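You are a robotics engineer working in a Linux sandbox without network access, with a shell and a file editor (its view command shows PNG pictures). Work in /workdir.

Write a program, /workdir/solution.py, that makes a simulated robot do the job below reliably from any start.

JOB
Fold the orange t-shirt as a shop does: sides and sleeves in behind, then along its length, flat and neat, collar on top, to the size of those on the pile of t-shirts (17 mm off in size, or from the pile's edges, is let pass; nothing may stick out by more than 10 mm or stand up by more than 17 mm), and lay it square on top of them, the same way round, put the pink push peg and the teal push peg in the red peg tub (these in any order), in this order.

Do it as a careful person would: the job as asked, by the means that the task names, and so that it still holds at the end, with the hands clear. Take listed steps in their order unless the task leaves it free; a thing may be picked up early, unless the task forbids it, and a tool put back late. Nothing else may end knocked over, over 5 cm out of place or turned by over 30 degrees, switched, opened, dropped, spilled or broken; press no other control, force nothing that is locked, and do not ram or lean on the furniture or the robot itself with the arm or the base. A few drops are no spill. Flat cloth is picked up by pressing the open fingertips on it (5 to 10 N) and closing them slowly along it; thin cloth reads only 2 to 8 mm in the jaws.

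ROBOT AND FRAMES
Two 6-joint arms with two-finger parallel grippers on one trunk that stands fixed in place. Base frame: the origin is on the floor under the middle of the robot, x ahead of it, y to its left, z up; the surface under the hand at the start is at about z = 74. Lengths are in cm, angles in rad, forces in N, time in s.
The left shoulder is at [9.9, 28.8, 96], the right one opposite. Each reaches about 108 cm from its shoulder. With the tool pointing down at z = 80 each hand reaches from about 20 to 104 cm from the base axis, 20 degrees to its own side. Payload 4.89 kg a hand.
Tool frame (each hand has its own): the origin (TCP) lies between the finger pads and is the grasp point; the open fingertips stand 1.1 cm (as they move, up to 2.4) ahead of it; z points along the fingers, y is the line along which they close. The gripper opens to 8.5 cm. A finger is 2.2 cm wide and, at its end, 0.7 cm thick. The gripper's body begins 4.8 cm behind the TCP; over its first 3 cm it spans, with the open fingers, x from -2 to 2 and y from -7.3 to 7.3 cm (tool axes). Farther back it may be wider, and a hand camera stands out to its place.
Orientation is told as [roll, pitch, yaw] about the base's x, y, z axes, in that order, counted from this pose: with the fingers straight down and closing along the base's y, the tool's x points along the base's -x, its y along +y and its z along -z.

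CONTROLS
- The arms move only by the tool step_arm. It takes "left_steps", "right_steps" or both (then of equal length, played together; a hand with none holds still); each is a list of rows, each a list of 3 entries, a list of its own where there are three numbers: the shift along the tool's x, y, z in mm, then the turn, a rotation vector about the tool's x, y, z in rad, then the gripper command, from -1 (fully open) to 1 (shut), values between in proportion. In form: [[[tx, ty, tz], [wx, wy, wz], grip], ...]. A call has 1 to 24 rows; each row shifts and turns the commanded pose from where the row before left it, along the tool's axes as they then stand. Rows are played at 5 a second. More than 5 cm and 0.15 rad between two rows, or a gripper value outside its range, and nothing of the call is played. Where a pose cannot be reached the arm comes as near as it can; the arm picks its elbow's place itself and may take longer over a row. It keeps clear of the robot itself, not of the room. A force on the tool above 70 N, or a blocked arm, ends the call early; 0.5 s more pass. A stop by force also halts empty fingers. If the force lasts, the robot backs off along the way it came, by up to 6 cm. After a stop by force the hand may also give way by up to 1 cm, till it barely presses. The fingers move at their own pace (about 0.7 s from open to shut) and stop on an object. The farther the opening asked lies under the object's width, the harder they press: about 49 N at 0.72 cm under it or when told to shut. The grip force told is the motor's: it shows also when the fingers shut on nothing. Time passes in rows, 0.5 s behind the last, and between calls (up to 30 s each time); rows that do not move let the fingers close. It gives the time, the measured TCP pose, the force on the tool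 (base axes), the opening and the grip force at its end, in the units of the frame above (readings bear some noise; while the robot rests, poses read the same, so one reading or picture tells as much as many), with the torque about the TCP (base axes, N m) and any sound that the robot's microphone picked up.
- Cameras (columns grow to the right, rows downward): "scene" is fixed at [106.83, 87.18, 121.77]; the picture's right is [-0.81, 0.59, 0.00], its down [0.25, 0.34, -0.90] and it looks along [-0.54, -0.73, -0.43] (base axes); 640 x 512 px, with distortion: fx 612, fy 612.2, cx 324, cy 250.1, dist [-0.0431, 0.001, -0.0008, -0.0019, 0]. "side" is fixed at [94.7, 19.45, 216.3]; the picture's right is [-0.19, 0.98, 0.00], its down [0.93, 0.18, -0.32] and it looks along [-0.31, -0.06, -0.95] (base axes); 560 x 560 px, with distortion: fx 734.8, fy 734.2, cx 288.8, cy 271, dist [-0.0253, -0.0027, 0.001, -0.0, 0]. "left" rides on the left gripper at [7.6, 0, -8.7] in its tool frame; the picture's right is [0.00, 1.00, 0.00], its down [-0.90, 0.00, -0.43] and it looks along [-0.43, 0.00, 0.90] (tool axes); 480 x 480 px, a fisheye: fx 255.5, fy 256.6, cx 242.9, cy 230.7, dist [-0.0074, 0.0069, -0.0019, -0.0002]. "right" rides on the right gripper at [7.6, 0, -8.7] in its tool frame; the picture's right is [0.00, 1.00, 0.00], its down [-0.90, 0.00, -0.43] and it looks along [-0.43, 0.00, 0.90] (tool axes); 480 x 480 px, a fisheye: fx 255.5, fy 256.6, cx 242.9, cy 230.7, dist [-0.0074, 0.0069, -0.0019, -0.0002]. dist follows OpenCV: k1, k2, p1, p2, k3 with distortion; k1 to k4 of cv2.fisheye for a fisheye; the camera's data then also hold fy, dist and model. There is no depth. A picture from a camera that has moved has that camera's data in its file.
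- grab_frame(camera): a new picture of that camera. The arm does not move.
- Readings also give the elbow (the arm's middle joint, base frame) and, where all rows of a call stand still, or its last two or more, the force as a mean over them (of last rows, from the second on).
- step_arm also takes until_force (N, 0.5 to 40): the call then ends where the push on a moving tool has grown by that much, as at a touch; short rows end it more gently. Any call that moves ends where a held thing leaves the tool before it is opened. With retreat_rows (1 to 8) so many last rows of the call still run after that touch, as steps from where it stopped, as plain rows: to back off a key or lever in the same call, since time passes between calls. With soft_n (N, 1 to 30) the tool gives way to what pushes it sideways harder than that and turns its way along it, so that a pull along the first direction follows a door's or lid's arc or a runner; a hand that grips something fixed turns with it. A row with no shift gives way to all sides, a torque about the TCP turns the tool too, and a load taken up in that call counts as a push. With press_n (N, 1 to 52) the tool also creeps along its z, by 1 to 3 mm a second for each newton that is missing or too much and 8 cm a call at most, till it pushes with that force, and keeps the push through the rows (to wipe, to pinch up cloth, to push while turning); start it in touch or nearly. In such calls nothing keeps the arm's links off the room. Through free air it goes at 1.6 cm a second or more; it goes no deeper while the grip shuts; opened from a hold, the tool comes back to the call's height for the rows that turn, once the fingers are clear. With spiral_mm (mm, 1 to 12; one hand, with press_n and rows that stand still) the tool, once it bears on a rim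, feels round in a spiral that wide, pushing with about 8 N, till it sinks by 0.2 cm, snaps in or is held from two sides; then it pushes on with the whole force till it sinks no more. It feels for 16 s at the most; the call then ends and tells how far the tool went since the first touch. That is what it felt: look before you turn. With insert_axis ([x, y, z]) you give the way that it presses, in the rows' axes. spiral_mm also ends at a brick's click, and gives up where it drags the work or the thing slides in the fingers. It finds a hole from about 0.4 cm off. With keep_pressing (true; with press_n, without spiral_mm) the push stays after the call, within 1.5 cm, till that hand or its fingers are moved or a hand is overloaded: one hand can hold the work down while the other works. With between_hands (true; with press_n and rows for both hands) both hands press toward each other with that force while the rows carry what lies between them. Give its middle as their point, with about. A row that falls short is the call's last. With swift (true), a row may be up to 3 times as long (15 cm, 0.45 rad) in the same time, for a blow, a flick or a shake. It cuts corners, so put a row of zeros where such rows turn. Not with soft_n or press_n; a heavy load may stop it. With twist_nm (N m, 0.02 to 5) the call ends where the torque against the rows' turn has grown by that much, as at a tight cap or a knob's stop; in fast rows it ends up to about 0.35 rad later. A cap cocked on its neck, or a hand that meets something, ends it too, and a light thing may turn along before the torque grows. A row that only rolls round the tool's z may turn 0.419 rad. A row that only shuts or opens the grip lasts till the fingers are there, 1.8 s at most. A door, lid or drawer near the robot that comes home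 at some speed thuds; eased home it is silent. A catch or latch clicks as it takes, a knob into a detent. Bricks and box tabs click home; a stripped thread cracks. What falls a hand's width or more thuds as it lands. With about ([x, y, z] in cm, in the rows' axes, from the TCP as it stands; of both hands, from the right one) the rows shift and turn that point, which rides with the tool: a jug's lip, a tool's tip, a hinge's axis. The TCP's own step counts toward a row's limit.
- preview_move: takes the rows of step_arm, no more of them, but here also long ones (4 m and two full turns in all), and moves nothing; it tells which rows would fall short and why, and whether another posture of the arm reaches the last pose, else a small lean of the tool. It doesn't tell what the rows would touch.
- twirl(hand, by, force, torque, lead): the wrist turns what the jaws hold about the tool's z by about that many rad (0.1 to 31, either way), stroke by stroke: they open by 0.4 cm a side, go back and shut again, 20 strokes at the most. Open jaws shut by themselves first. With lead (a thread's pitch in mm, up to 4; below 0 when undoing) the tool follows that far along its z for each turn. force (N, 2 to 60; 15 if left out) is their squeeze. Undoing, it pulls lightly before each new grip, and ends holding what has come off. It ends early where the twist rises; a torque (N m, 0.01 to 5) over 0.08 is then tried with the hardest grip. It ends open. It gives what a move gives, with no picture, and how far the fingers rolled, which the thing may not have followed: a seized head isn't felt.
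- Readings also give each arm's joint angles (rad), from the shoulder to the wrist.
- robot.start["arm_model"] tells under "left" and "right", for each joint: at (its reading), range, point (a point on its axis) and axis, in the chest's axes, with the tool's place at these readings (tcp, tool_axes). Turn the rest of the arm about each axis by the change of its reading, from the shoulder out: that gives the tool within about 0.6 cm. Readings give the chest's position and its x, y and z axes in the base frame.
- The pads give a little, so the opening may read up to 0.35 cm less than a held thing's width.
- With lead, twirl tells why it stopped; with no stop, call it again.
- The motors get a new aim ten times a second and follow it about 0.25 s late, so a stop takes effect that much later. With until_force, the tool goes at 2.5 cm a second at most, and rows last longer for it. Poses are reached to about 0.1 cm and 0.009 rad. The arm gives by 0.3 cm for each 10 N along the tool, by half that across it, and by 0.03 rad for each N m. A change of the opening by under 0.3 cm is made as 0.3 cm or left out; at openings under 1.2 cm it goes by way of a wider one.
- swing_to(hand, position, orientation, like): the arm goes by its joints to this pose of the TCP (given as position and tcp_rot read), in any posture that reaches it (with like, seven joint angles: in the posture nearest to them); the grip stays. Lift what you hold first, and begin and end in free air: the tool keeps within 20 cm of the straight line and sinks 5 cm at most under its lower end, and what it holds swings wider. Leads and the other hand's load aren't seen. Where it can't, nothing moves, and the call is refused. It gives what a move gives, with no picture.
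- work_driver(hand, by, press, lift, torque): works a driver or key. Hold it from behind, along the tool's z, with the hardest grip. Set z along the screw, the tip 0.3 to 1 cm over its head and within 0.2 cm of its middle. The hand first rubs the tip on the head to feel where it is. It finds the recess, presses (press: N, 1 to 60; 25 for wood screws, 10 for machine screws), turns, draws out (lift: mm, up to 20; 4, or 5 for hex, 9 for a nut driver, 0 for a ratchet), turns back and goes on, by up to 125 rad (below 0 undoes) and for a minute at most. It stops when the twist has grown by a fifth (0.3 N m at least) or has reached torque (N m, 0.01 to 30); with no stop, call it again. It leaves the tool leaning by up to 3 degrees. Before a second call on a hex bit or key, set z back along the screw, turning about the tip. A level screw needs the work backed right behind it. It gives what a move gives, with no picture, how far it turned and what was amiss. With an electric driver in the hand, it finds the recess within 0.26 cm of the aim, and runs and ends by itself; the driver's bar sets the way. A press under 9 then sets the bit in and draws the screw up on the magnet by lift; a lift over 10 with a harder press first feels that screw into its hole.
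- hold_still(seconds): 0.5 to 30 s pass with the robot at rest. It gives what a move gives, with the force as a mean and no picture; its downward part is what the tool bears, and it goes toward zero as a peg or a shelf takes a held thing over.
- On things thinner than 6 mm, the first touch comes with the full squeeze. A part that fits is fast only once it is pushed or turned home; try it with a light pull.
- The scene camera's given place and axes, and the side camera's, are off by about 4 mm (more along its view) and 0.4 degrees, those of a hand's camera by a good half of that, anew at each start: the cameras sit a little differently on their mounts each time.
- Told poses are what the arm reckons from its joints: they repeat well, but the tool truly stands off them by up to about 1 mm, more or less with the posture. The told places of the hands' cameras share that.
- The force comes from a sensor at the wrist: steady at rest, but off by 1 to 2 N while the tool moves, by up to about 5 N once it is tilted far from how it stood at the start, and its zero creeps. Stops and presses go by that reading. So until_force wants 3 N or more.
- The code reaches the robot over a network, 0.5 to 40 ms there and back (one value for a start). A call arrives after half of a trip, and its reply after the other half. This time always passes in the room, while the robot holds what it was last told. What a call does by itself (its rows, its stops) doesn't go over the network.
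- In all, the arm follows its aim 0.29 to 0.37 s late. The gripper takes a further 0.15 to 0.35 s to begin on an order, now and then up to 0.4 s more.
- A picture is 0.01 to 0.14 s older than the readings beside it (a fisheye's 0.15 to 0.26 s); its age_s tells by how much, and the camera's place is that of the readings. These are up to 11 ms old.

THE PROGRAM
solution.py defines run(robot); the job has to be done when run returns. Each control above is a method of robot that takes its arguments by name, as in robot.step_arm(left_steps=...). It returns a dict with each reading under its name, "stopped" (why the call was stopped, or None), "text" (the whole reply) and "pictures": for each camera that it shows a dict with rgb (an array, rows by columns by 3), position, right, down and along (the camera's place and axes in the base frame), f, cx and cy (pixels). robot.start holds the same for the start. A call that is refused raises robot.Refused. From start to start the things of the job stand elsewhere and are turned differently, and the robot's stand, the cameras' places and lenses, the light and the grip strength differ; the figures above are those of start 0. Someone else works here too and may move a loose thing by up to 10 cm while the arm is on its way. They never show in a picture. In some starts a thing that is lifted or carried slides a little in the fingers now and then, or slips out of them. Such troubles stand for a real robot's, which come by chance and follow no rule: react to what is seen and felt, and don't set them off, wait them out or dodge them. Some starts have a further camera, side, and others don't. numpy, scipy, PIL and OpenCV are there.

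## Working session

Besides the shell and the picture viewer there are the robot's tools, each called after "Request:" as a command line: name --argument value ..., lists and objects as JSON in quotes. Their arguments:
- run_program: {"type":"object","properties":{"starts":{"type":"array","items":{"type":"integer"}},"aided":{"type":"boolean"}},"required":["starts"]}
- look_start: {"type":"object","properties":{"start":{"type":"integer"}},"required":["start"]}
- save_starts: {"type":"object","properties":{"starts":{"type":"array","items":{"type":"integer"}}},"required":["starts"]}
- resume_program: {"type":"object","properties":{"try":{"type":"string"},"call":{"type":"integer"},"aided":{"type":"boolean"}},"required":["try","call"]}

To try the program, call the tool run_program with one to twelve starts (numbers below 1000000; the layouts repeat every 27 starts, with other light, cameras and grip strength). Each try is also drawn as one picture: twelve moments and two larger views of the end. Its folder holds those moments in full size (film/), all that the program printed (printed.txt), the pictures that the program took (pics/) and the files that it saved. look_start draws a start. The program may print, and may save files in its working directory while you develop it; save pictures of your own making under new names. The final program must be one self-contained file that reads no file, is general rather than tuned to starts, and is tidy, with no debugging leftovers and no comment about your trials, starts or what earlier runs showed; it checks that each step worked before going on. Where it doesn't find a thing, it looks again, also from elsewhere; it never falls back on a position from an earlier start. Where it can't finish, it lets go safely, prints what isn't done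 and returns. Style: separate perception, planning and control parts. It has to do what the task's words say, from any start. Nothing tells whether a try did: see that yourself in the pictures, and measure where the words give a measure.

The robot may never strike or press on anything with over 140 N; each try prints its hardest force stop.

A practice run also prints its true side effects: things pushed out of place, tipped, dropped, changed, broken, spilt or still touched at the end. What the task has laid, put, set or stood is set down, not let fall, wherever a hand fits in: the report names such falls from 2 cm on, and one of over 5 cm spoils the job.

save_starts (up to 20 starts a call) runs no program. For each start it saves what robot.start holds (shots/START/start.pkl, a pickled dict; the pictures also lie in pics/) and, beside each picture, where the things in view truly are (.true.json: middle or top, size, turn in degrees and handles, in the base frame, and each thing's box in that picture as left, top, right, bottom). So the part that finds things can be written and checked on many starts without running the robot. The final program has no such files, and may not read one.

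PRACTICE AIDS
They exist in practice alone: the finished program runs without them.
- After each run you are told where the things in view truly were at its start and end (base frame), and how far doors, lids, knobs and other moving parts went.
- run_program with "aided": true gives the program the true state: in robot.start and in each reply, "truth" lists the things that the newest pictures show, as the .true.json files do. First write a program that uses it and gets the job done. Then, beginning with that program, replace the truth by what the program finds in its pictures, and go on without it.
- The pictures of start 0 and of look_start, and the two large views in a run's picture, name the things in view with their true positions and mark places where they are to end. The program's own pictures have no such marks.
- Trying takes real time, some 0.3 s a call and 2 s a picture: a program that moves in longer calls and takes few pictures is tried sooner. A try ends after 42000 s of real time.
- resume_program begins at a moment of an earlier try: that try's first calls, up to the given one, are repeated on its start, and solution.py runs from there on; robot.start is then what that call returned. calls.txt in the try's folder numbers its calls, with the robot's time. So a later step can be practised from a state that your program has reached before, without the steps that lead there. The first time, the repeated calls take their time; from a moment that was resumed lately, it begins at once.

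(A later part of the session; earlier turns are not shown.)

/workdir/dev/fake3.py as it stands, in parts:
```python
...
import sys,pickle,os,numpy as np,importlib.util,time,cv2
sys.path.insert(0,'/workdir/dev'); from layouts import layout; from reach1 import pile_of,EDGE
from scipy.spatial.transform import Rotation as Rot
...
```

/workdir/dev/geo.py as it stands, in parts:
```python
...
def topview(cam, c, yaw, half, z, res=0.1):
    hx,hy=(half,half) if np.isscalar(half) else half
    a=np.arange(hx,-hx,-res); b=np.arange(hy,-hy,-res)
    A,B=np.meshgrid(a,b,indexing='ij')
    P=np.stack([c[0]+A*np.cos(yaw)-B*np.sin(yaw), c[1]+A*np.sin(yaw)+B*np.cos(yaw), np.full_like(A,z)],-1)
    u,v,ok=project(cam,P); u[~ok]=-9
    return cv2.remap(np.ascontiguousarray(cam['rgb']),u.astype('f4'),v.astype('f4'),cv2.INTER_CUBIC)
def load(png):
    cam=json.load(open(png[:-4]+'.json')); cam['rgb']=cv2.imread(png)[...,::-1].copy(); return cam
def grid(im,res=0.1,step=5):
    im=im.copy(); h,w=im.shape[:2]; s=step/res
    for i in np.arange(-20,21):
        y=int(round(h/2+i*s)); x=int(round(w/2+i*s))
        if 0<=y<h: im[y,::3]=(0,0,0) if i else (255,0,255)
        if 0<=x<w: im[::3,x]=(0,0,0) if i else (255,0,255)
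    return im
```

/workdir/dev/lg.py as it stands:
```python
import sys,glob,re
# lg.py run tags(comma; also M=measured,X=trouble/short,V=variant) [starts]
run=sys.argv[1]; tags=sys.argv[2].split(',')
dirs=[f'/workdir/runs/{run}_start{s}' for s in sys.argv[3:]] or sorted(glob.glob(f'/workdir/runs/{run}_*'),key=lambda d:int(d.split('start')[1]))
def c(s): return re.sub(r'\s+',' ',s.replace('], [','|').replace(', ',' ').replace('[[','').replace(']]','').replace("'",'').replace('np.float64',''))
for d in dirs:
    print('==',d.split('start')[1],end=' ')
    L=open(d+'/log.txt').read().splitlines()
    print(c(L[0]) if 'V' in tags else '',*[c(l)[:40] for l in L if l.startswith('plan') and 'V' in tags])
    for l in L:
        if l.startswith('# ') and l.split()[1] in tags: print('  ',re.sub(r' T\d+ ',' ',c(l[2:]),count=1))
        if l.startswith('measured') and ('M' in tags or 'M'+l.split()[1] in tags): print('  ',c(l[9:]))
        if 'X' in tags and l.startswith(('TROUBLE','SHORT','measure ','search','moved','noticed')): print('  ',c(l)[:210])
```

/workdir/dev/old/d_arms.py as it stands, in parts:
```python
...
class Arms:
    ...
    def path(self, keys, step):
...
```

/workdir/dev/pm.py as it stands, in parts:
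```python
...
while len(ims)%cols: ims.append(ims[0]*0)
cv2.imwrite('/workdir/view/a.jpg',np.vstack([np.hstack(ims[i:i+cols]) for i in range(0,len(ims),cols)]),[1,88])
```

```bash
cd /workdir && cat > dev/last.py <<'E'
import sys,glob,os,numpy as np,cv2
sys.path.insert(0,'/workdir/dev'); from geo import *
run=sys.argv[1]; cols=4; half=15; S=1560//cols; res=half*2/S; ims=[]
for d in sorted(glob.glob(f'/workdir/runs/{run}_*'),key=lambda d:int(d.split('start')[1])):
    n=[t for t in ('N1','N2','N3','S1','U1','S2','U2','S3','U3') if os.path.exists(f'{d}/x_{t}_right.png')][-1]
    cam=load(f'{d}/x_{n}_right.png'); x,y,z0,yaw=cam['frame']
    t=grid(topview(cam,(x,y),yaw,half,z0+1.5,res),res); cv2.putText(t,d.split('start')[1]+' '+n,(3,14),0,.5,(0,0,255),1); ims.append(t[:S,:S])
cv2.imwrite('/workdir/view/a.jpg',np.vstack([np.hstack(ims[i:i+cols]) for i in range(0,len(ims),cols)])[...,::-1],[1,88])
E
python3 dev/last.py 023
```

```text
(no output)
```

View /workdir/view/a.jpg

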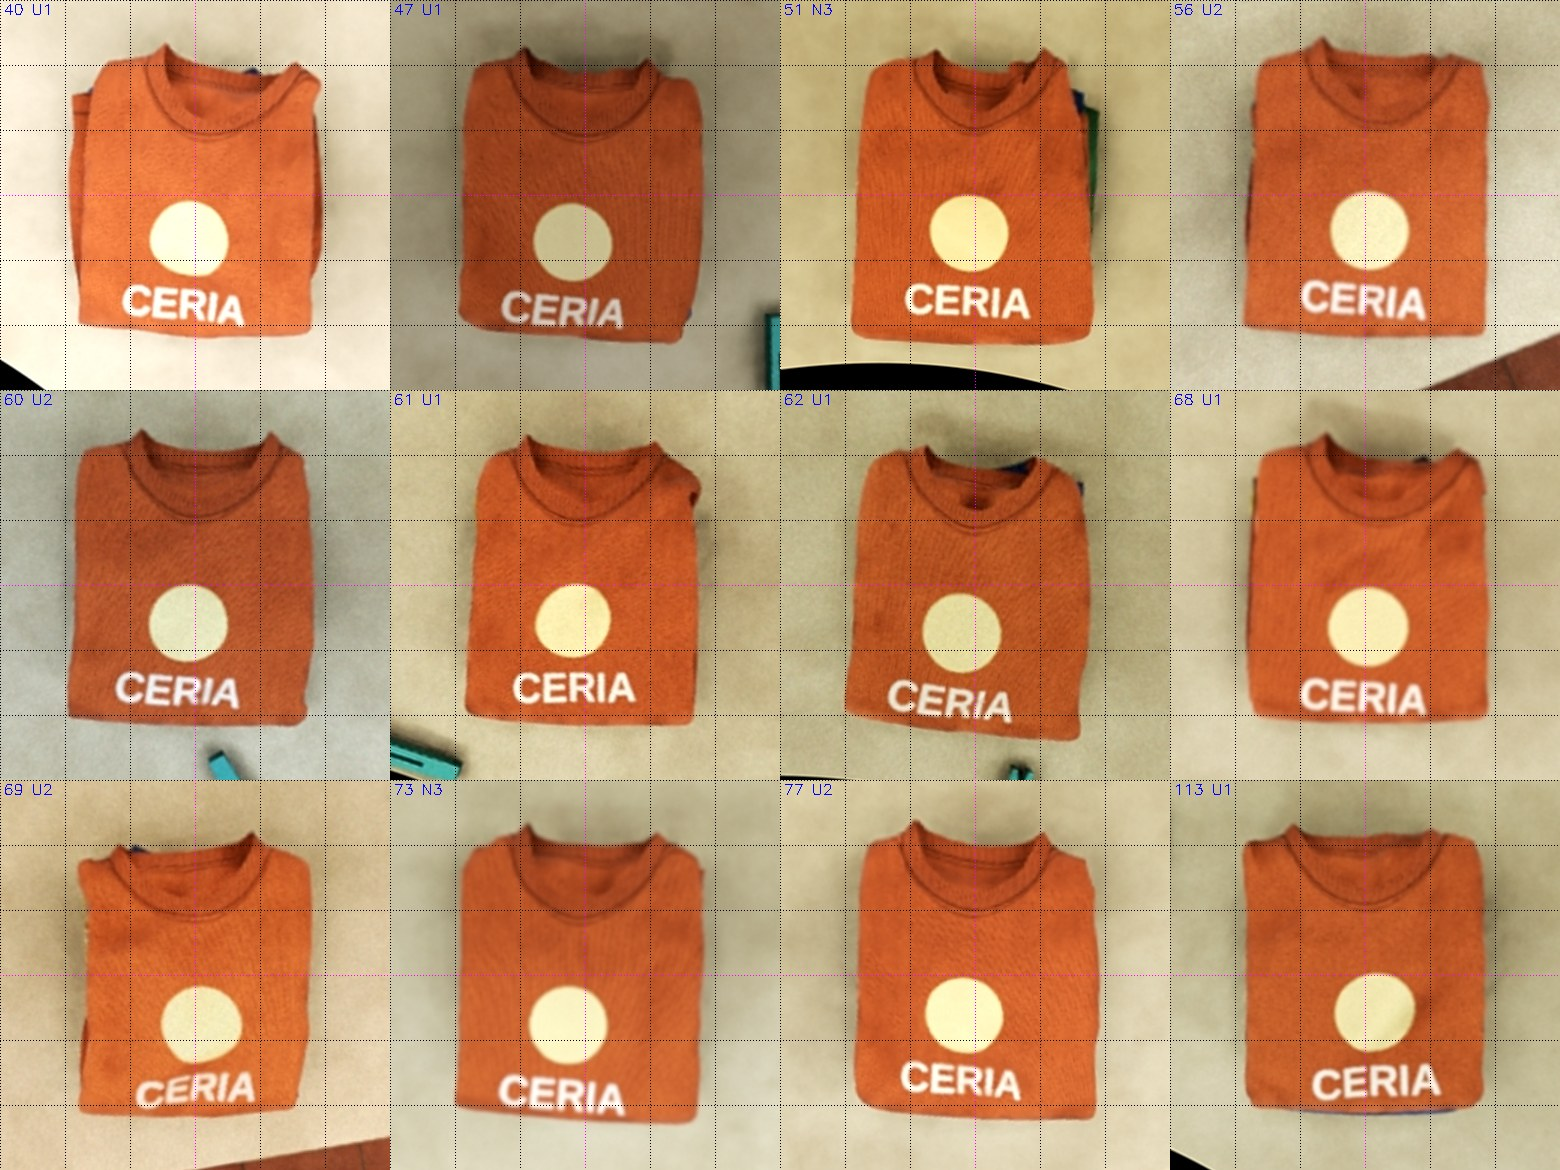

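```bash
cd /workdir && python3 - <<'E'
import json
t=json.load(open('runs/023_start69/x_U2_right.json'))['truth']
t=t['things'] if isinstance(t,dict) else t
for x in t: print(json.dumps(x)[:900])
E
cat src/a_base.py src/b_see.py
```

```text
{"name": "orange t-shirt", "centre": [62.6, -36.3, 81.4], "corners": [[73.8, -29.2, 81.9], [55.0, -26.1, 81.7], [52.3, -42.2, 81.2], [71.2, -46.9, 80.7]], "top_z": 83.3, "own_corners": [[70.8, -37.5, 81.1], [70.3, -40.5, 81.5], [66.8, -31.7, 82.1], [63.9, -42.3, 81.4]], "lies_open": 0.25, "neck": [73.7, -37.4, 80.4]}
{"name": "pink push peg", "centre": [63.4, 33.0, 74.8], "size": [9.0, 2.0, 1.7], "yaw": -180.0, "tilt": 0, "foot_top_z": [74.0, 75.7]}
{"name": "red peg tub", "top": [80.1, 47.1, 74.4], "size": [12.8, 11.8], "yaw": -94.0}
{"name": "teal push peg", "centre": [75.2, -9.0, 74.8], "size": [9.0, 2.0, 1.7], "yaw": 0.0, "tilt": 0, "foot_top_z": [74.0, 75.7]}
{"name": "folded blue t-shirt", "centre": [63.7, -36.7, 79.2], "size": [18.9, 22.9, 2.1], "yaw": -100.0, "tilt": 0, "foot_top_z": [78.2, 80.2]}
{"name": "folded yellow t-shirt", "centre": [64.3, -37.0, 77.1], "size": [18.9, 22.9, 2.1], "yaw": -99.0, "tilt": 0, "foot_top_z": [75.8, 78.3]}
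{"name": "folded green t-shirt", "centre": [63.6, -37.3, 75.0], "size": [18.9, 22.9, 2.1], "yaw": -102.0, "tilt": 0, "foot_top_z": [73.8, 76.2]}
{"name": "red peg tub", "centre": [80.1, 47.1, 76.5], "size": [14.0, 13.0, 5.0], "yaw": -94.0, "tilt": 0, "foot_top_z": [74.0, 79.0]}
"""Folds a t-shirt, lays it on the pile and puts two pegs in their tub.

The shirt is lifted by one fold line and laid on its face with the collar just over the table's edge,
the other side is turned in and the hem is laid on the collar. Both hands then take all layers at
the table's edge and lay the packet front up on the pile, which is slid into their reach and back
if need be. Lengths are in cm, angles in rad.
"""
from collections import namedtuple
from contextlib import suppress
from functools import partial
from itertools import product

import cv2
import numpy as np
from scipy.optimize import least_squares
from scipy.spatial import cKDTree
from scipy.spatial.transform import Rotation
from scipy.stats import theilslopes

HANDS = ("left", "right")
SIDE = {"left": 1, "right": -1}
OTHER = {"left": "right", "right": "left"}
UP = np.array([0.0, 0.0, 1.0])
UPRIGHT = np.zeros(3)
TABLE = 74.0
TIP = 2.4            # shut fingertips ahead of the TCP
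WIDE = 8.5           # full opening

# The shirt's outline: u from the hem to the collar, v from its middle line.
HALF_SHIRT = np.array([(0, 16.65), (26, 16.6), (24.8, 20.4), (34.7, 25.3), (42.6, 9.5), (45, 5.5), (43.3, 0)])
SHIRT = np.vstack([HALF_SHIRT, HALF_SHIRT[-2::-1] * (1, -1)])
FOLD = 9.2           # side folds, from the middle line

# low and high are the heights between which a thing's colour shows, top is its whole height.
Kind = namedtuple("Kind", "colours length width low high top")
KINDS = {"pile": Kind(["blue"], 22.9, 18.9, 5.0, 5.6, 6.2), "tub": Kind(["red"], 14.0, 13.0, 0.5, 4.9, 5.0),
         "pink peg": Kind(["pink"], 9.0, 2.0, 0.1, 1.6, 1.7), "teal peg": Kind(["teal"], 9.0, 2.0, 0.1, 1.6, 1.7)}
TOPPED_PILE = Kind(["blue", "orange"], 22.9, 18.9, 5.3, 7.4, 9.0)
PEGS = ("pink peg", "teal peg")


class Trouble(Exception):
    """A step cannot be done, or did not work."""


class Lost(Trouble):
    """A hand no longer holds its load."""


# ================================================================ geometry

def heading(yaw):
    return np.array([np.cos(yaw), np.sin(yaw), 0.0])


def bearing(vector):
    return float(np.arctan2(vector[1], vector[0]))


def wrap(angle, period=2 * np.pi):
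    return (angle + period / 2) % period - period / 2


def turned(axis, angle):
    return Rotation.from_rotvec(angle * axis).as_matrix()


class Frame:
    """A level frame: u runs along its yaw, v to the left of that."""

    def __init__(self, origin, yaw, z=TABLE):
        self.o = np.array([origin[0], origin[1], z], float)
        self.yaw = float(yaw)
        self.u = heading(yaw)
        self.v = heading(yaw + np.pi / 2)

    def at(self, u, v=0.0, z=0.0):
        return self.o + u * self.u + v * self.v + z * UP

    def moved(self, u, v=0.0, turn=0.0):
        return Frame(self.at(u, v), self.yaw + turn, self.o[2])

    def world(self, points):
        points = np.asarray(points, float)
        return self.o[:2] + points[..., :1] * self.u[:2] + points[..., 1:2] * self.v[:2]

    def local(self, points):
        return (np.asarray(points, float)[..., :2] - self.o[:2]) @ np.array([self.u[:2], self.v[:2]]).T


class Box(namedtuple("Box", "frame length width top")):
    """An upright box on the table, with its frame in the middle."""

    def outline(self):
        return self.frame.world(np.array([(1, 1), (-1, 1), (-1, -1), (1, -1)]) * (self.length / 2, self.width / 2))

    def distance(self, points):
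        beside = np.maximum(abs(self.frame.local(points)) - (self.length / 2, self.width / 2), 0)
        above = np.maximum(points[..., 2] - TABLE - self.top, 0) if points.shape[-1] > 2 else 0
        return np.hypot(np.linalg.norm(beside, axis=-1), above)


def along_outline(outline, spacing=1.0):
    return np.vstack([np.linspace(a, b, int(np.linalg.norm(b - a) / spacing) + 1, endpoint=False)
                      for a, b in zip(outline, np.roll(outline, -1, 0))])


def hull(points):
    return cv2.convexHull(np.asarray(points, np.float32))[:, 0]


def room(outline, boxes):
    """Least distance between a polygon and some boxes; zero where they overlap."""
    border, polygon = along_outline(outline), np.asarray(outline, np.float32)
    return min((0.0 if cv2.pointPolygonTest(polygon, box.frame.o[:2].tolist(), False) > 0 else box.distance(border).min()
                for box in boxes), default=np.inf)


def mismatch(frame, other):
    """How far a frame is from another; a turn counts with the way of a point 12 cm from its middle."""
    return np.linalg.norm(frame.o - other.o) + 12 * abs(wrap(frame.yaw - other.yaw, np.pi))


def displacement(box, other):
    return mismatch(box.frame, other.frame)


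def half_folded(side):
    """Outline of the shirt with only this side still open."""
    return np.vstack([HALF_SHIRT, [(45, -5.5), (42.6, -FOLD), (0, -FOLD)]]) * (1, side)


# ================================================================ perception

# Hue from and to (degrees), least saturation and least brightness, with the table's colour taken as white.
COLOURS = {"orange": (9, 34, 0.36, 0.4), "red": (-13, 9, 0.45, 0.2), "pink": (-75, -14, 0.14, 0.4),
           "teal": (160, 205, 0.35, 0.25), "blue": (207, 250, 0.4, 0.25)}


def pixel_rays(camera):
    """The direction in which each pixel of a fisheye looks, in the base frame."""
    rows, columns = np.indices(camera["rgb"].shape[:2])
    x, y = (columns - camera["cx"]) / camera["f"], (rows - camera["cy"]) / camera["fy"]
    radius = angle = np.maximum(np.hypot(x, y), 1e-9)
    for _ in range(3):
        angle = radius / np.polyval([*camera["dist"][::-1], 1], angle ** 2)
    local = np.dstack([x * np.sin(angle) / radius, y * np.sin(angle) / radius, np.cos(angle)])
    return local @ np.array([camera["right"], camera["down"], camera["along"]])


def grown(mask, pixels):
    return cv2.dilate(mask.astype(np.uint8), np.ones((2 * pixels + 1, 2 * pixels + 1), np.uint8)) > 0


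class Picture:
    """A picture of a hand's camera, sorted by colour."""

    def __init__(self, camera):
        self.place = np.array(camera["position"], float)
        rays = pixel_rays(camera)
        self.slopes = rays[..., :2] / np.maximum(-rays[..., 2:], 1e-3)
        self.x, self.y = np.moveaxis(self.ground(Ellipsis, 0), -1, 0)
        self.near = (30 < self.x) & (self.x < 115) & (abs(self.y) < 74)
        rgb = cv2.GaussianBlur(np.asarray(camera["rgb"], np.float32), (0, 0), 0.6)
        pale = self.near & (rgb.min(2) > 0.55 * rgb.max(2)) & (rgb.min(2) > 70)
        white = np.median(rgb[pale], 0) if pale.any() else np.float32([255, 255, 255])
        hue, self.saturation, self.value = cv2.split(cv2.cvtColor(rgb / white, cv2.COLOR_RGB2HSV))
        self.hue = (hue + 90) % 360 - 90
        self.table = (self.saturation < 0.3) & (self.value > 0.45)
        self.dark = self.value < 0.3
        patches = cv2.connectedComponents((self.dark & (self.saturation < 0.6) | (self.value < 0.1)).astype(np.uint8))[1]
        self.gripper = grown(np.isin(patches, patches[-30, 200:280]) & (patches > 0), 6)

    def ground(self, pixels, height):
        """Where the rays of these pixels meet the level that lies this high over the table."""
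        return self.place[:2] + self.slopes[pixels] * (self.place[2] - TABLE - height)

    def on_table(self, edge):
        return edge.local(self.ground(Ellipsis, 0))[..., 0] > 0.4

    def mask(self, colours, edge):
        """The pixels of some colours. Orange counts only over the table, since a wooden floor looks the same."""
        mask = np.zeros_like(self.near)
        for colour in colours:
            first, last, saturation, value = COLOURS[colour]
            within = self.near & self.on_table(edge) if colour == "orange" else self.near
            mask |= within & (first < self.hue) & (self.hue <= last) & (self.saturation > saturation) & (self.value > value)
        return mask

    def blobs(self, mask, least=40):
        """The border pixels (rows, columns) of each patch of a mask, the largest first."""
        borders = cv2.findContours(mask.astype(np.uint8), cv2.RETR_EXTERNAL, cv2.CHAIN_APPROX_NONE)[0]
        borders = sorted((border for border in borders if cv2.contourArea(border) > least), key=cv2.contourArea, reverse=True)
        return [(border[:, 0, 1], border[:, 0, 0]) for border in borders]


def table_edge(pictures):
    """Points of the table's near edge, as a frame on it that points across the table."""
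    points = []
    for picture in pictures:
        beyond = grown(~picture.table & ~grown(picture.table | picture.dark, 1), 3)
        for pixels in picture.blobs(picture.table & picture.near, 5000):
            points.append(picture.ground(pixels, 0)[beyond[pixels]])
    x, y = np.vstack([*points, np.empty((0, 2))]).T
    cells = np.round(y / 2)
    nearest = np.array([(2 * cell, x[cells == cell].min()) for cell in np.unique(cells)]).reshape(-1, 2)
    support = [abs(nearest[:, 1] - value) < 1.2 for value in nearest[:, 1]]
    along = nearest[max(support, key=np.sum, default=[])]
    if len(along) < 18:
        raise Trouble("the table's edge is not seen")
    slope = theilslopes(along[:, 1], along[:, 0])[0]
    return Frame((np.median(along[:, 1] - slope * along[:, 0]), 0), -np.arctan(slope))


def find_box(pictures, edge, name, kind):
    """The patch of a kind's colour whose footprint has the kind's size, as a box."""
    found = []
    for picture in pictures:
        mask = picture.mask(kind.colours, edge)
        for pixels in picture.blobs(cv2.morphologyEx(mask.astype(np.uint8), cv2.MORPH_CLOSE, np.ones((5, 5), np.uint8))):
            area, footprint = cv2.intersectConvexConvex(*(hull(picture.ground(pixels, z)) for z in (kind.low, kind.high)))
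            if area < 0.5 * kind.length * kind.width:
                continue
            centre, (length, width), degrees = cv2.minAreaRect(footprint)
            if width > length:
                length, width, degrees = width, length, degrees + 90
            error = max(abs(length - kind.length), abs(width - kind.width))
            box = Box(Frame(centre, wrap(np.radians(degrees), np.pi)), kind.length, kind.width, kind.top)
            if error < 1.2 + 0.08 * kind.length and edge.local(centre)[0] > 0.5:
                filled = mask[box.distance(picture.ground(Ellipsis, kind.high)) < 0.01].mean()
                if filled > 0.35:
                    found.append((error - filled, box))
    if not found:
        raise Trouble(f"the {name} is not seen")
    return min(found, key=lambda pair: pair[0])[1]


def shows(picture, edge, kind, box):
    """Whether a kind's colour is seen within a box, and hardly at all around it."""
    mask = cv2.morphologyEx(picture.mask(kind.colours, edge).astype(np.uint8), cv2.MORPH_OPEN, np.ones((3, 3), np.uint8)) > 0
    mask &= edge.local(picture.ground(Ellipsis, kind.low))[..., 0] > 0
    off = np.min([box.distance(picture.ground(mask, z)) for z in (kind.low, kind.high)], axis=0)
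    return np.sum(off < 0.9) > max(60, 0.9 * np.sum(off < 4))


def cloth_outline(pictures, edge, height, everywhere=False):
    """Points where the shirt borders on the bare table, or with everywhere on anything but the gripper."""
    points = [np.empty((0, 2))]
    for picture in pictures:
        beside = (~picture.gripper if everywhere else grown(picture.table, 2)) & ~grown(~picture.on_table(edge), 2)
        for pixels in picture.blobs(picture.mask(["orange"], edge), 600):
            points.append(picture.ground(pixels, height)[beside[pixels]])
    return np.vstack(points)


def align(points, outline, guess):
    """The frame near a guess in which the outline fits the points, and the share of it that is then met."""
    if len(points) < 100:
        return guess, 0.0
    model = along_outline(outline, 0.05)
    tree, sample = cKDTree(model), points[::max(1, len(points) // 500)]
    middle = model.mean(0)

    def frame(change):
        return guess.moved(*(middle + change[:2]), change[2] / 20).moved(*-middle)

    change = np.zeros(3)
    for scale in (3.0, 0.4):
        change = least_squares(lambda c: tree.query(frame(c).local(sample))[0], change,
                               loss="cauchy", f_scale=scale, diff_step=None, xtol=1e-3, ftol=1e-4).x
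    met = cKDTree(frame(change).local(points)).query(model[::10])[0] < 0.8
    return frame(change), float(met.mean())


def follows(points, outline):
    """Whether most of the points lie on an outline."""
    return np.sum(cKDTree(along_outline(outline, 0.2)).query(points)[0] > 1.5) <= 0.3 * len(points)


def find_shirt(points):
    """The frame of the shirt as it lies spread out."""
    if len(points) >= 100:
        centre = (points.min(0) + points.max(0)) / 2
        frame, met = max((align(points, SHIRT, Frame(centre, yaw).moved(-22.5)) for yaw in (-0.5, 0, 0.5)), key=lambda fit: fit[1])
        if met > 0.6:
            return frame
    raise Trouble("the shirt is not seen lying flat with its collar away")


def straight_edge(points, frame, span, offset, play=3.0):
    """The edge that runs along a frame's u within the span, near v = offset, as a line v(u)."""
    u, v = frame.local(points).T
    near = (span[0] < u) & (u < span[1]) & (abs(v - offset) < play)
    cells = np.floor(2 * u[near])
    seen = np.unique(cells)
    if len(seen) < span[1] - span[0]:
        raise Trouble("an edge of the shirt is not where it should be")
    places, middles = (seen + 0.5) / 2, np.array([np.median(v[near][cells == cell]) for cell in seen])
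    slope = theilslopes(middles, places)[0]
    return np.poly1d([slope, np.median(middles - slope * places)])


def on_line(frame, line):
    return frame.moved(0, line(0), np.arctan(line[1]))


def end_edge(points, frame):
    """The edge across the frame's origin, as a line u(v)."""
    return -straight_edge(points, frame.moved(0, 0, np.pi / 2), (-7, 7), 0, 4.5)


# The open side's distance from the middle line at the hem, and a frame on the cuff whose v points out of the cloth.
HalfFolded = namedtuple("HalfFolded", "frame side hem cuff")
# A frame in the middle of one end, that end as a line u(v), and the width as a line w(u).
Strip = namedtuple("Strip", "frame end width")


def measure_half_folded(points, guess, side):
    frame, met = align(points, half_folded(side), guess)
    if met < 0.4:
        raise Trouble("the shirt did not come down flat")
    frame = on_line(frame, straight_edge(points, frame, (2, 36), -side * FOLD)).moved(0, side * FOLD)
    frame = frame.moved(end_edge(points, frame)(0))
    hem = side * straight_edge(points, frame, (0.8, 6), side * 15, 3.5)(2.2)
    inner, outer = HALF_SHIRT[2:4] * (1, side)
    cuff = frame.moved(*(inner + outer) / 2, bearing(side * (outer - inner)))
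    return HalfFolded(frame, side, hem, on_line(cuff, straight_edge(points, cuff, (-3.5, 3.5), 0)))


def measure_strip(points, guess, length):
    left, right = (straight_edge(points, guess, (3, length), side * FOLD, 6) for side in (1, -1))
    frame = on_line(guess, (left + right) / 2)
    end = end_edge(points, frame)
    return Strip(frame.moved(end(0)), end - end(0), left - right)


def measure_laid(points, top):
    """The folded shirt on the pile, from the frame of the pile's top: a frame in its middle, and its length at either shoulder."""
    points = points[np.all(abs(top.local(points)) < (16, 14), axis=1)]
    crease = measure_strip(points, top.moved(-11.2), 18).frame
    u, v = crease.local(points).T
    lengths = [np.percentile(np.append(u[(1.5 < side * v) & (side * v < 7.5) & (u > 12)], 0), 85) for side in (1, -1)]
    return crease.moved(max(lengths) / 2), lengths
```

```bash
cd /workdir && cat src/c_arm.py src/e_plan.py
```

```text
# ================================================================ planning: the arms

STRETCH = 80.0       # shoulder to wrist, with the elbow still bent
TWIST = 2.95         # travel of the last joint to either side


class Pose(namedtuple("Pose", "tip yaw tilt width")):
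    """A hand: place of the shut fingertips, yaw (the camera is behind it, the jaws close across it),
    tilt (a level vector: where the fingers point, times their angle) and opening."""

    @classmethod
    def from_axes(cls, tip, axes, width, near_yaw):
        tilt = heading(bearing(axes[:, 2])) * np.arccos(np.clip(-axes[2, 2], -1, 1))
        yaw = bearing(turned(np.cross(UP, tilt), 1) @ -axes[:, 0])
        return cls(tip, near_yaw + wrap(yaw - near_yaw), tilt, width)

    def axes(self):
        (x, y, _), ahead = self.tilt, heading(self.yaw)
        return turned(np.array([y, -x, 0]), 1) @ np.column_stack([-ahead, heading(self.yaw + np.pi / 2), -UP])

    def blend(self, other, share):
        return Pose(*(a + share * (b - a) for a, b in zip(self, other)))

    def shifted(self, vector):
        return self._replace(tip=self.tip + vector)

    def opened(self, width):
        return self._replace(width=width)

    def heel(self):
        """How far the fingertips' corners stand below their middle."""
        return 1.1 * abs(np.sin(self.tilt @ heading(self.yaw))) * UP


def shortening(width):
    """How far open fingertips stand behind shut ones."""
    return 1.3 * (width / WIDE) ** 2.3


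def shoulder(hand):
    return np.array([6.0, 42.0 * SIDE[hand], 96.0])


def outward(hand, point):
    return heading(bearing(point - shoulder(hand)))


def distance(hand, point):
    return float(np.linalg.norm((point - shoulder(hand))[:2]))


def nearer_hand(point):
    return min(HANDS, key=lambda hand: distance(hand, point))


Posture = namedtuple("Posture", "stretch twist plane links trunk_gap")


def posture(hand, pose):
    """Solves the arm for a pose; links are capsules (end, end, radius)."""
    side, base = SIDE[hand], shoulder(hand)
    x, y, z = pose.axes().T
    tcp = pose.tip - TIP * z
    wrist = tcp - 24.2 * z
    plane = bearing(wrist - base) + side * np.arcsin(min(13.4 / distance(hand, wrist), 1))
    ahead, normal = heading(plane), side * heading(plane + np.pi / 2)
    hinge = side * np.cross(z, normal)
    hinge /= np.linalg.norm(hinge)
    knuckle = wrist - 10 * hinge
    forearm = knuckle + 12.7 * normal
    out, rise = (forearm - base) @ ahead, forearm[2] - base[2]
    stretch = np.hypot(out, rise)
    lift = np.arctan2(rise, out) + np.arccos(min((stretch ** 2 + 42.5 ** 2 - 39.2 ** 2) / (85 * stretch), 1))
    elbow = base + 42.5 * (np.cos(lift) * ahead + np.sin(lift) * UP)
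    links = [(base - 13.8 * normal, elbow - 13.8 * normal, 5.6), (elbow - 13.8 * normal, elbow + 2 * normal, 6.0),
             (elbow, forearm, 4.3), (forearm + 3 * normal, knuckle, 4.2), (knuckle - 4 * hinge, wrist, 4.2),
             (wrist - 4 * z, tcp - 8 * z, 4.2), (tcp - 8 * z, tcp + z, 2.5),
             (tcp - 7 * z - 5 * y, tcp - 7 * z + 5 * y, 2.2), (tcp - 10 * z - 6 * x, tcp - 9 * z + 8.5 * x, 2.2)]
    trunk_gap = np.hypot(max(knuckle[0] - 16, 0), max(knuckle[2] - 80, 0)) - 6.15
    return Posture(stretch, np.arctan2(x @ np.cross(z, hinge), -x @ hinge), plane, links, trunk_gap)


def arm_gap(left, right):
    share = np.linspace(0, 1, 9)[:, None]
    points = [np.vstack([a + share * (b - a) for a, b, _ in arm.links]) for arm in (left, right)]
    radii = [np.repeat([radius for _, _, radius in arm.links], 9) for arm in (left, right)]
    apart = np.linalg.norm(points[0][:, None] - points[1][None], axis=2)
    return float((apart - radii[0][:, None] - radii[1][None]).min())


def hand_room(pose, boxes):
    """Least distance of fingers, knuckles, body and camera, taken as balls, from some boxes."""
    half = pose.width / 2
    pairs = [(half + 0.1, -0.9 - shortening(pose.width), 0.8), (half + 1.0, -4.6, 1.4), (4.6 + 0.16 * half, -8.9, 1.9)]
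    balls = np.array([(0, side * y, z, radius) for y, z, radius in pairs for side in (1, -1)]
                     + [(0, 0, -12, 4.0), (7.6, 0, -12.5, 2.6)])
    centres = pose.tip + balls[:, :3] @ pose.axes().T
    return min(((box.distance(centres) - balls[:, 3]).min() for box in boxes), default=np.inf)


def interpolate(now, keys, step=4.6):
    """Poses of both hands, one row apart, from now through the keys (each hand -> Pose)."""
    path = [now]
    for key in keys:
        goal, rows = {**now, **key}, 1
        for hand in key:
            way, lean = (np.linalg.norm(a - b) for a, b in ((goal[hand].tip, now[hand].tip), (goal[hand].tilt, now[hand].tilt)))
            rows = max(rows, way / step, way / 4.6 + 0.5 * lean, np.hypot(goal[hand].yaw - now[hand].yaw, lean) / 0.135)
        rows = int(np.ceil(rows - 0.01))
        path += [{hand: now[hand].blend(goal[hand], (row + 1) / rows) for hand in HANDS} for row in range(rows)]
        now = goal
    return path


def fault(path, boxes=(), margin=0.0):
    """Why the arms cannot take up these pairs of poses, or None."""
    for poses in path:
        arms = [posture(hand, poses[hand]) for hand in HANDS]
        if any(arm.stretch > STRETCH + 1.3 or abs(arm.twist) > TWIST + 0.08 for arm in arms):
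            return "a hand would get out of reach"
        if arm_gap(*arms) < 2.5 + margin:
            return "the arms would meet"
        if any(arm.trunk_gap < 0.3 * margin for arm in arms):
            return "a wrist would meet the trunk"
        if any(hand_room(pose, boxes) < 0.1 + 0.4 * margin for pose in poses.values()):
            return "a hand would knock against something"
    return None


def reachable(hand, pose, level=False):
    """The pose, leant from the shoulder as far as the arm needs. With level, both fingertips stay equally high."""
    radial, plane = outward(hand, pose.tip), posture(hand, pose).plane
    skew = wrap(bearing(radial) - pose.yaw, np.pi)
    for extra in np.arange(0, 1.3, 0.025):
        yaw = pose.yaw + (np.clip(skew, -extra, extra) if level else 0)
        yaw = float(np.clip(yaw, plane - TWIST + 0.05, plane + TWIST - 0.05))
        tilt = pose.tilt + extra * radial
        if level:
            tilt = heading(yaw) * (pose.tilt @ heading(pose.yaw) + extra * np.sign(heading(yaw) @ radial))
        trial = Pose(pose.tip, yaw, tilt, pose.width)
        trial = trial.shifted(trial.heel())
        if posture(hand, trial).stretch <= STRETCH:
            if np.linalg.norm(tilt) > 1.0 or (tilt @ heading(yaw) > 0.7 and pose.tip[2] < TABLE + 5):
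                break
            return trial
    raise Trouble(f"the {hand} hand cannot reach {np.round(pose.tip).tolist()}")


def fitted(poses, level=False):
    """Poses of both hands, leant as far as the arms need to get there and to stay clear of each other."""
    poses = {hand: reachable(hand, pose, level) for hand, pose in poses.items()}
    arms = {hand: posture(hand, pose) for hand, pose in poses.items()}
    for _ in range(8):
        options = [(arm_gap(*arms.values()) + 0.15, None, None, None)]
        if options[0][0] > 5.0:
            break
        for hand, turn in product(HANDS, np.arange(0, 2 * np.pi, np.pi if level else np.pi / 2)):
            pose = poses[hand]._replace(tilt=poses[hand].tilt + 0.06 * heading(poses[hand].yaw + turn))
            arm = posture(hand, pose)
            if arm.stretch <= STRETCH and abs(arm.twist) <= TWIST and np.linalg.norm(pose.tilt) < 0.9:
                options.append((arm_gap(arm, arms[OTHER[hand]]), hand, pose, arm))
        _, hand, pose, arm = max(options, key=lambda option: option[0])
        if hand is None:
            break
        poses[hand], arms[hand] = pose.shifted(pose.heel() - poses[hand].heel()), arm
    return poses


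def displaced(poses, vector):
    return fitted({hand: pose.shifted(vector - pose.heel()) for hand, pose in poses.items()})


def resting(hand):
    return Pose(np.array([52.0, 54.0 * SIDE[hand], TABLE + 28]), 0.0, UPRIGHT, WIDE)


def vantage(hand, point, height=26.0, width=WIDE):
    """A pose from which the hand's camera looks down on a point, from as near above it as the arm gets."""
    tip = np.array([point[0] + 6.0, point[1], TABLE + height])
    tip -= outward(hand, tip) * max(0.0, distance(hand, tip) - 88)
    return reachable(hand, Pose(tip, 0.0, UPRIGHT, width))


# ================================================================ planning: pile and pegs

SPARE_REACH = 2.5    # what the left hand can do beyond its easy reach
PEG_SQUEEZE = 1.45   # opening asked for on a peg
PEG_ROOM = 2.5       # between a peg and the shirt

Push = namedtuple("Push", "hand keys after swept")


def out_of_reach(pile):
    """By how much the pile is too far for the left hand to help lay the shirt on it with ease."""
    return max(distance("left", pile.frame.at(8.5, 8.2)) - 98.5, distance("left", pile.frame.at(-13.5, 8.2)) - 97.0, 0.0)


def slid(pile, side, length, slip, bend):
    """The pile after a push on one side (0 to 3; 0 is the near one) along an arc that slants and bends to the left."""
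    frame = pile.frame
    way = length * heading(frame.yaw + side * np.pi / 2 + slip + bend * length / 2)
    return pile._replace(frame=Frame(frame.o + way, frame.yaw + bend * length))


def push_moves(pile, side, length, slip, bend, boxes):
    """Two open fingertips, leant so as to touch only the lowest shirt, push the pile along an arc."""
    piles = [slid(pile, side, share * length, slip, bend) for share in (0, 0.33, 0.67, 1)]
    frames = [box.frame.moved(0, 0, side * np.pi / 2) for box in piles]
    track = [frames[0].moved(-2.6), *frames, frames[-1].moved(-2.5)]
    half = (pile.width if side % 2 else pile.length) / 2
    for lean, roll, hand in product((0.45, 0.25, 0.1, 0.0), (0.0, 0.13), HANDS[::-1]):
        back, z = half + 1.1 * np.cos(lean) - 1.3 * np.sin(lean), 0.4 + 1.1 * np.sin(lean) - 1.3 * np.cos(lean) + 4.6 * roll
        roll *= np.sign(frames[0].v @ outward(hand, pile.frame.o))
        offset = np.clip(-half * slip - 80 * bend, -1.5, 1.5) - 10 * roll
        plane = bearing(frames[0].at(-back) - shoulder(hand))
        over_pile = wrap(frames[0].yaw + np.pi - plane)
        yaw = plane + (over_pile if abs(over_pile) < 2.3 else wrap(frames[0].yaw - plane)) - frames[0].yaw
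        low = [Pose(frame.at(-back, offset, z), frame.yaw + yaw, lean * frame.u + roll * frame.v, WIDE) for frame in track]
        if any(posture(hand, pose).stretch > STRETCH for pose in low):
            continue
        keys = [{hand: pose} for pose in (reachable(hand, low[0].shifted(12 * UP)), *low, reachable(hand, low[-1].shifted(12 * UP)))]
        if not fault(interpolate({OTHER[hand]: resting(OTHER[hand]), **keys[0]}, keys[1:]), boxes, 1.0):
            trail = [frame.at(-back - 2, offset + v)[:2] for frame in track for v in (6, -6)]
            return Push(hand, keys, piles[-1], hull(np.vstack([*(box.outline() for box in piles), trail])))
    return None


def plan_push(pile, miss, edge, boxes):
    """The push that does most to bring miss(pile) to zero, or None if none helps."""
    options, before = [], miss(pile)
    for side, slip, bend in product(range(4), (-0.28, -0.14, 0, 0.14, 0.28), (-0.012, 0, 0.012)):
        for length in np.arange(1.5, 33):
            after = slid(pile, side, length, slip, bend)
            if miss(after) > before or edge.local(after.outline())[:, 0].min() < 1 or room(after.outline(), boxes) < 1.2:
                break
            options.append((miss(after) + length * (0.15 + 0.1 * abs(slip) + 5 * abs(bend)), side, length, slip, bend))
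    for cost, *arc in sorted(options)[:200]:
        push = cost < before and push_moves(pile, *arc, boxes)
        if push:
            return push
    return None


def plan_fetch(pile, edge, boxes):
    """Up to three pushes that bring the pile into both hands' reach, or None."""
    pushes = []
    while out_of_reach(pile) > SPARE_REACH:
        push = len(pushes) < 3 and plan_push(pile, out_of_reach, edge, boxes)
        if not push:
            return None
        pushes.append(push)
        pile = push.after
    return pushes


def peg_grip(hand, peg, boxes, width=4.4):
    """A pose that has the peg between its open fingers, or None."""
    plane = bearing(peg.frame.o - shoulder(hand))
    yaw = plane + wrap(peg.frame.yaw - plane, np.pi)
    for along, turn, opening, lean in product((0, 2.2, -2.2), (0, -np.sign(yaw - plane) * np.pi), (width, 3.2), (0, 0.2, -0.2)):
        pose = Pose(peg.frame.at(along, 0, 0.35 + abs(lean)), yaw + turn, lean * peg.frame.v, opening)
        try:
            keys = [{hand: reachable(hand, pose.shifted(z * UP))} for z in (12, 0)]
        except Trouble:
            return None
        path = interpolate({OTHER[hand]: resting(OTHER[hand]), **keys[0]}, keys[1:], 2)
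        if abs(pose.yaw - keys[1][hand].yaw) < 0.01 and np.linalg.norm(keys[1][hand].tilt) < 0.3 and not fault(path, boxes, 0.8):
            return keys[1][hand]
    return None


def holding_at(hand, grip, peg, goal):
    """The pose that holds the peg at the goal as the grip holds it where it lies."""
    plane = bearing(goal.frame.o - shoulder(hand))
    turn = plane + wrap(grip.yaw + goal.frame.yaw - peg.frame.yaw - plane, np.pi) - grip.yaw
    spin = turned(UP, turn)
    return Pose(goal.frame.o + spin @ (grip.tip - peg.frame.o), grip.yaw + turn, spin @ grip.tilt, PEG_SQUEEZE)


def free_spot(peg, hand, tub, edge, boxes, keep_out):
    """A clear place where this hand can lay a peg, if possible one from which it can be taken to the tub."""
    taker = nearer_hand(tub.frame.o)
    spots = [peg._replace(frame=edge.moved(u, v)) for u in np.arange(8, 50, 3) for v in np.arange(-66, 67, 3)]
    spots = [spot for spot in spots if 40 < distance(hand, spot.frame.o) < 88]
    detour = 20 if len(keep_out) > 1 else 200
    spots.sort(key=lambda spot: np.linalg.norm(spot.frame.o - peg.frame.o) + detour * (distance(taker, spot.frame.o) > 86))
    for margin, spot in product((4.5, 3.0), spots):
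        if (room(spot.outline(), boxes) > 2 * margin - 2.5 and all(room(area, [spot]) > margin for area in keep_out)
                and peg_grip(hand, spot, boxes)):
            return spot
    raise Trouble("there is no free place to lay a peg")


def tub_place(peg, tub, others):
    """Where a peg goes in the tub: lengthwise beside the middle, as far as may be from those in it."""
    places = [peg._replace(frame=tub.frame.moved(0, 0, turn).moved(0, v)) for turn in (0, np.pi / 2) for v in (1.9, -1.9)]
    return max(places, key=lambda place: min(room(place.outline(), others), 1.0))


# ================================================================ planning: the whole

def effort(hand, point):
    """Grows with the lean that a hand needs to get to a point."""
    return max(0.0, distance(hand, point) + 0.009 * (point[2] - TABLE) ** 2 - 90) ** 2


def packet_box(frame):
    """The room that the packet takes, from the frame of the turned shirt."""
    return Box(frame.moved(30), 24, 20, 4)


def flip_options(shirt, edge, things):
    """Places to lay the shirt on its face, collar toward the robot, and which hand takes which end; easiest first."""
    options = []
    for collar_hand, side, y in product(HANDS, (1, -1), shirt.o[1] + np.arange(-21, 22, 1.5)):
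        hem_hand, target = OTHER[collar_hand], edge.moved(PAR['A'].get('on', ON_TABLE), y, np.pi)
        outline = target.world(half_folded(side))
        cost = (effort(collar_hand, shirt.at(SHOULDER_GRIP, side * FOLD)) + 0.05 * (y - 5) ** 2
                + effort(hem_hand, target.at(HEM_GRIP, -side * (FOLD + 2)))
                + 0.5 * effort(hem_hand, target.at(HEM_GRIP, side * 17, 25))
                + 1.5 * (effort("left", target.at(2.3, -7)) + effort("right", target.at(2.3, 7))))
        free = room(outline, [things["tub"], things["pile"]])
        cost += 8 * max(0, 5 - free) ** 2 + sum(25 for name in PEGS if room(outline, [things[name]]) < PEG_ROOM)
        if free > 1.5:
            options.append((cost, Flip(collar_hand, side, target)))
    return [flip for _, flip in sorted(options, key=lambda option: option[0])]


def plan_flip(shirt, edge, things):
    """The easiest way to turn the shirt over after which all the other steps can be done too."""
    boxes, fetches = [things["tub"], things["pile"]], {}
    for margin, flip in product((2.0, 1.0), flip_options(shirt, edge, things)):
        target, side = flip.target, flip.side
        inner, outer = HALF_SHIRT[2:4] * (1, side)
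        lying = HalfFolded(target, side, 16.3, target.moved(*(inner + outer) / 2, bearing(side * (outer - inner))))
        if not (workable(boxes, flip_moves, shirt, flip, margin=margin) and plan_flap(lying, boxes, [margin])
                and workable(boxes, halving_moves, Strip(target, np.poly1d([0.0, 0.0]), np.poly1d([2 * FOLD])), edge)):
            continue
        if target.o[1] not in fetches:
            fetches[target.o[1]] = plan_fetch(things["pile"], edge, [things["tub"], packet_box(target)])
        if fetches[target.o[1]] is not None:
            WHY.append('margin %.0f' % margin)  #D
            return flip
        WHY.append('fetch')  #D
    raise Trouble("there is no room within reach to turn the shirt over")
```

```bash
cd /workdir && python3 dev/lg.py 023 A4,B4,MB4,C4,MC4,T3,T4 73 113 68 | cut -c1-200 | uniq
```

```text
== 73 
   A4 own 0.8 -0.8 0.8|-0.5 14.3 0.2|33.2 24.4 0.1|35.6 6.2 0.9 cor -0.6 15.2 0.9|0.4 -8.4 1.8|41.3 -8.0 -1.4|32.4 25.1 0.2 neck [41.0 1.3 -3.3] mid [22.9 3.3 0.4] top 2.1 0.74
   B4 [-0.09 0.15] 1.5 w [17.25 17.76 18.26 19.27] skew -0.46 None
   B4 own 0.7 -0.9 1.1|-0.1 3.4 1.0|31.9 -2.9 2.3|35.4 6.4 0.6 cor -0.3 8.6 0.6|0.6 -8.7 0.7|41.3 -7.8 -1.4|40.3 9.5 -0.3 neck [40.5 1.7 -3.4] mid [22.7 0.6 0.6] top 3.1 0.51
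   C4 [19.55 0.26] 1.7 w [19.37 18.66 17.96 16.55] skew -0.05 (edge (45.99) 0.008)
   C4 own 38.9 -0.5 1.1|39.2 5.6 1.5|30.8 -3.3 1.3|34.8 6.3 0.5 cor 19.7 9.7 1.0|20.4 -9.0 0.6|40.7 -8.1 -1.0|39.8 9.4 0.1 neck [40.3 1.5 -2.8] mid [29.9 0.7 1.1] top 4.0 0.27
   T3 own 4.9 1.4 4.0|4.6 -4.2 3.6|-0.4 4.6 1.1|2.9 -5.3 0.8 cor 5.1 -9.0 0.4|5.1 9.0 0.9|-10.4 10.2 0.8|-11.4 -8.4 0.9 neck [3.6 -0.5 2.1] mid [-1.5 0.3 1.4] top 4.8 0.22
   T4 own 8.0 1.1 1.6|8.2 -4.0 1.0|-0.4 4.6 1.1|3.0 -5.3 1.6 cor 8.3 -9.3 0.7|9.5 8.1 2.4|-10.5 10.2 0.7|-11.4 -8.4 0.8 neck [10.3 -0.4 1.0] mid [-1.1 0.3 1.3] top 4.1 0.27
== 113 
   A4 own -0.7 -15.3 0.2|0.6 0.7 1.7|35.2 -7.3 0.9|33.3 -25.0 0.2 cor -0.7 -15.3 0.2|33.3 -25.0 0.2|41.9 7.8 -0.7|0.2 8.1 1.3 neck [40.1 -0.8 -3.9] mid [22.9 -3.4 0.3] top 1.8 0.73
   B4 [-0.45 0.07] -2.1 w [17.4 17.76 18.12 18.84] skew 0.15 None
   B4 own -0.1 -2.4 1.6|0.4 2.1 1.7|35.0 -7.3 0.7|32.5 3.0 1.4 cor -0.7 -8.0 0.2|38.7 -10.0 -0.2|41.7 7.6 -0.9|0.4 8.5 1.5 neck [39.9 -1.4 -3.7] mid [22.6 -0.7 0.6] top 3.5 0.49
   C4 [19.45 -1.13] 0.2 w [18.67 18.35 18.04 17.4 ] skew 0.35 (edge (40.89) -0.002)
   C4 own 38.4 -4.3 0.8|38.7 1.0 1.2|34.8 -7.2 0.5|32.2 3.2 1.2 cor 21.1 8.4 0.8|20.0 -9.2 0.8|39.1 -9.8 0.7|41.5 7.9 -0.3 neck [39.8 -1.0 -3.4] mid [29.9 -0.9 1.1] top 3.7 0.26
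   T3 own 5.0 3.0 4.4|5.6 -1.5 4.0|4.0 5.9 1.0|1.2 -4.2 1.1 cor 4.9 -8.9 1.2|4.9 8.8 2.3|-9.7 8.7 1.7|-9.3 -8.9 2.1 neck [2.7 -0.1 2.5] mid [-0.7 0.0 1.5] top 5.1 0.2
   T4 own 8.8 2.5 1.3|8.4 -0.9 1.6|4.0 5.9 1.6|1.2 -4.2 1.3 cor 9.8 -8.2 2.0|9.6 8.0 0.3|-9.8 8.6 1.7|-9.4 -8.9 2.1 neck [5.8 -0.7 2.7] mid [-0.2 0.0 1.3] top 5.6 0.25
== 68 
   A4 own 1.0 -1.6 1.5|0.3 15.7 0.2|34.5 24.9 0.2|35.4 6.0 0.9 cor 0.3 16.4 1.0|0.9 -8.4 0.9|40.4 -7.8 -3.1|33.7 25.7 0.2 neck [39.9 1.4 -4.8] mid [23.4 3.6 0.2] top 2.0 0.72
   B4 [0.26 0.06] 1.0 w [18.01 18.17 18.34 18.67] skew -0.20 None
   B4 own 0.6 -2.6 1.9|0.6 2.7 1.4|33.9 -4.6 1.6|35.1 6.3 0.6 cor 0.3 8.6 0.4|1.0 -9.0 0.4|40.4 -7.3 -3.0|41.1 8.9 -1.1 neck [39.9 2.0 -4.4] mid [23.1 0.6 0.5] top 3.4 0.5
   C4 [20.08 0.46] 0.1 w [18.83 18.56 18.28 17.73] skew 0.10 (edge (45.76) 0.013)
   C4 own 39.6 -1.9 0.7|39.1 3.7 1.3|33.4 -4.8 1.1|34.7 6.3 0.5 cor 20.4 9.6 0.7|20.6 -8.2 1.9|40.5 -7.4 -2.4|40.9 8.8 -0.7 neck [39.8 2.0 -4.0] mid [30.4 0.6 1.1] top 3.9 0.26
   T3 own 4.8 2.1 4.9|4.7 -1.5 4.7|1.2 5.6 0.7|2.1 -5.6 0.8 cor 4.3 -8.4 0.4|4.3 9.1 0.6|-9.8 8.7 1.8|-9.9 -9.3 1.7 neck [1.4 -1.8 1.9] mid [-1.3 -0.0 1.5] top 5.5 0.2
   T4 own 8.5 1.6 1.7|8.3 -1.2 1.5|1.1 5.6 1.0|2.3 -5.6 1.4 cor 9.6 -7.8 0.8|9.2 8.3 0.2|-10.0 8.6 1.7|-9.9 -9.3 1.3 neck [4.0 -2.0 3.1] mid [-0.7 -0.2 1.3] top 5.5 0.24
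```

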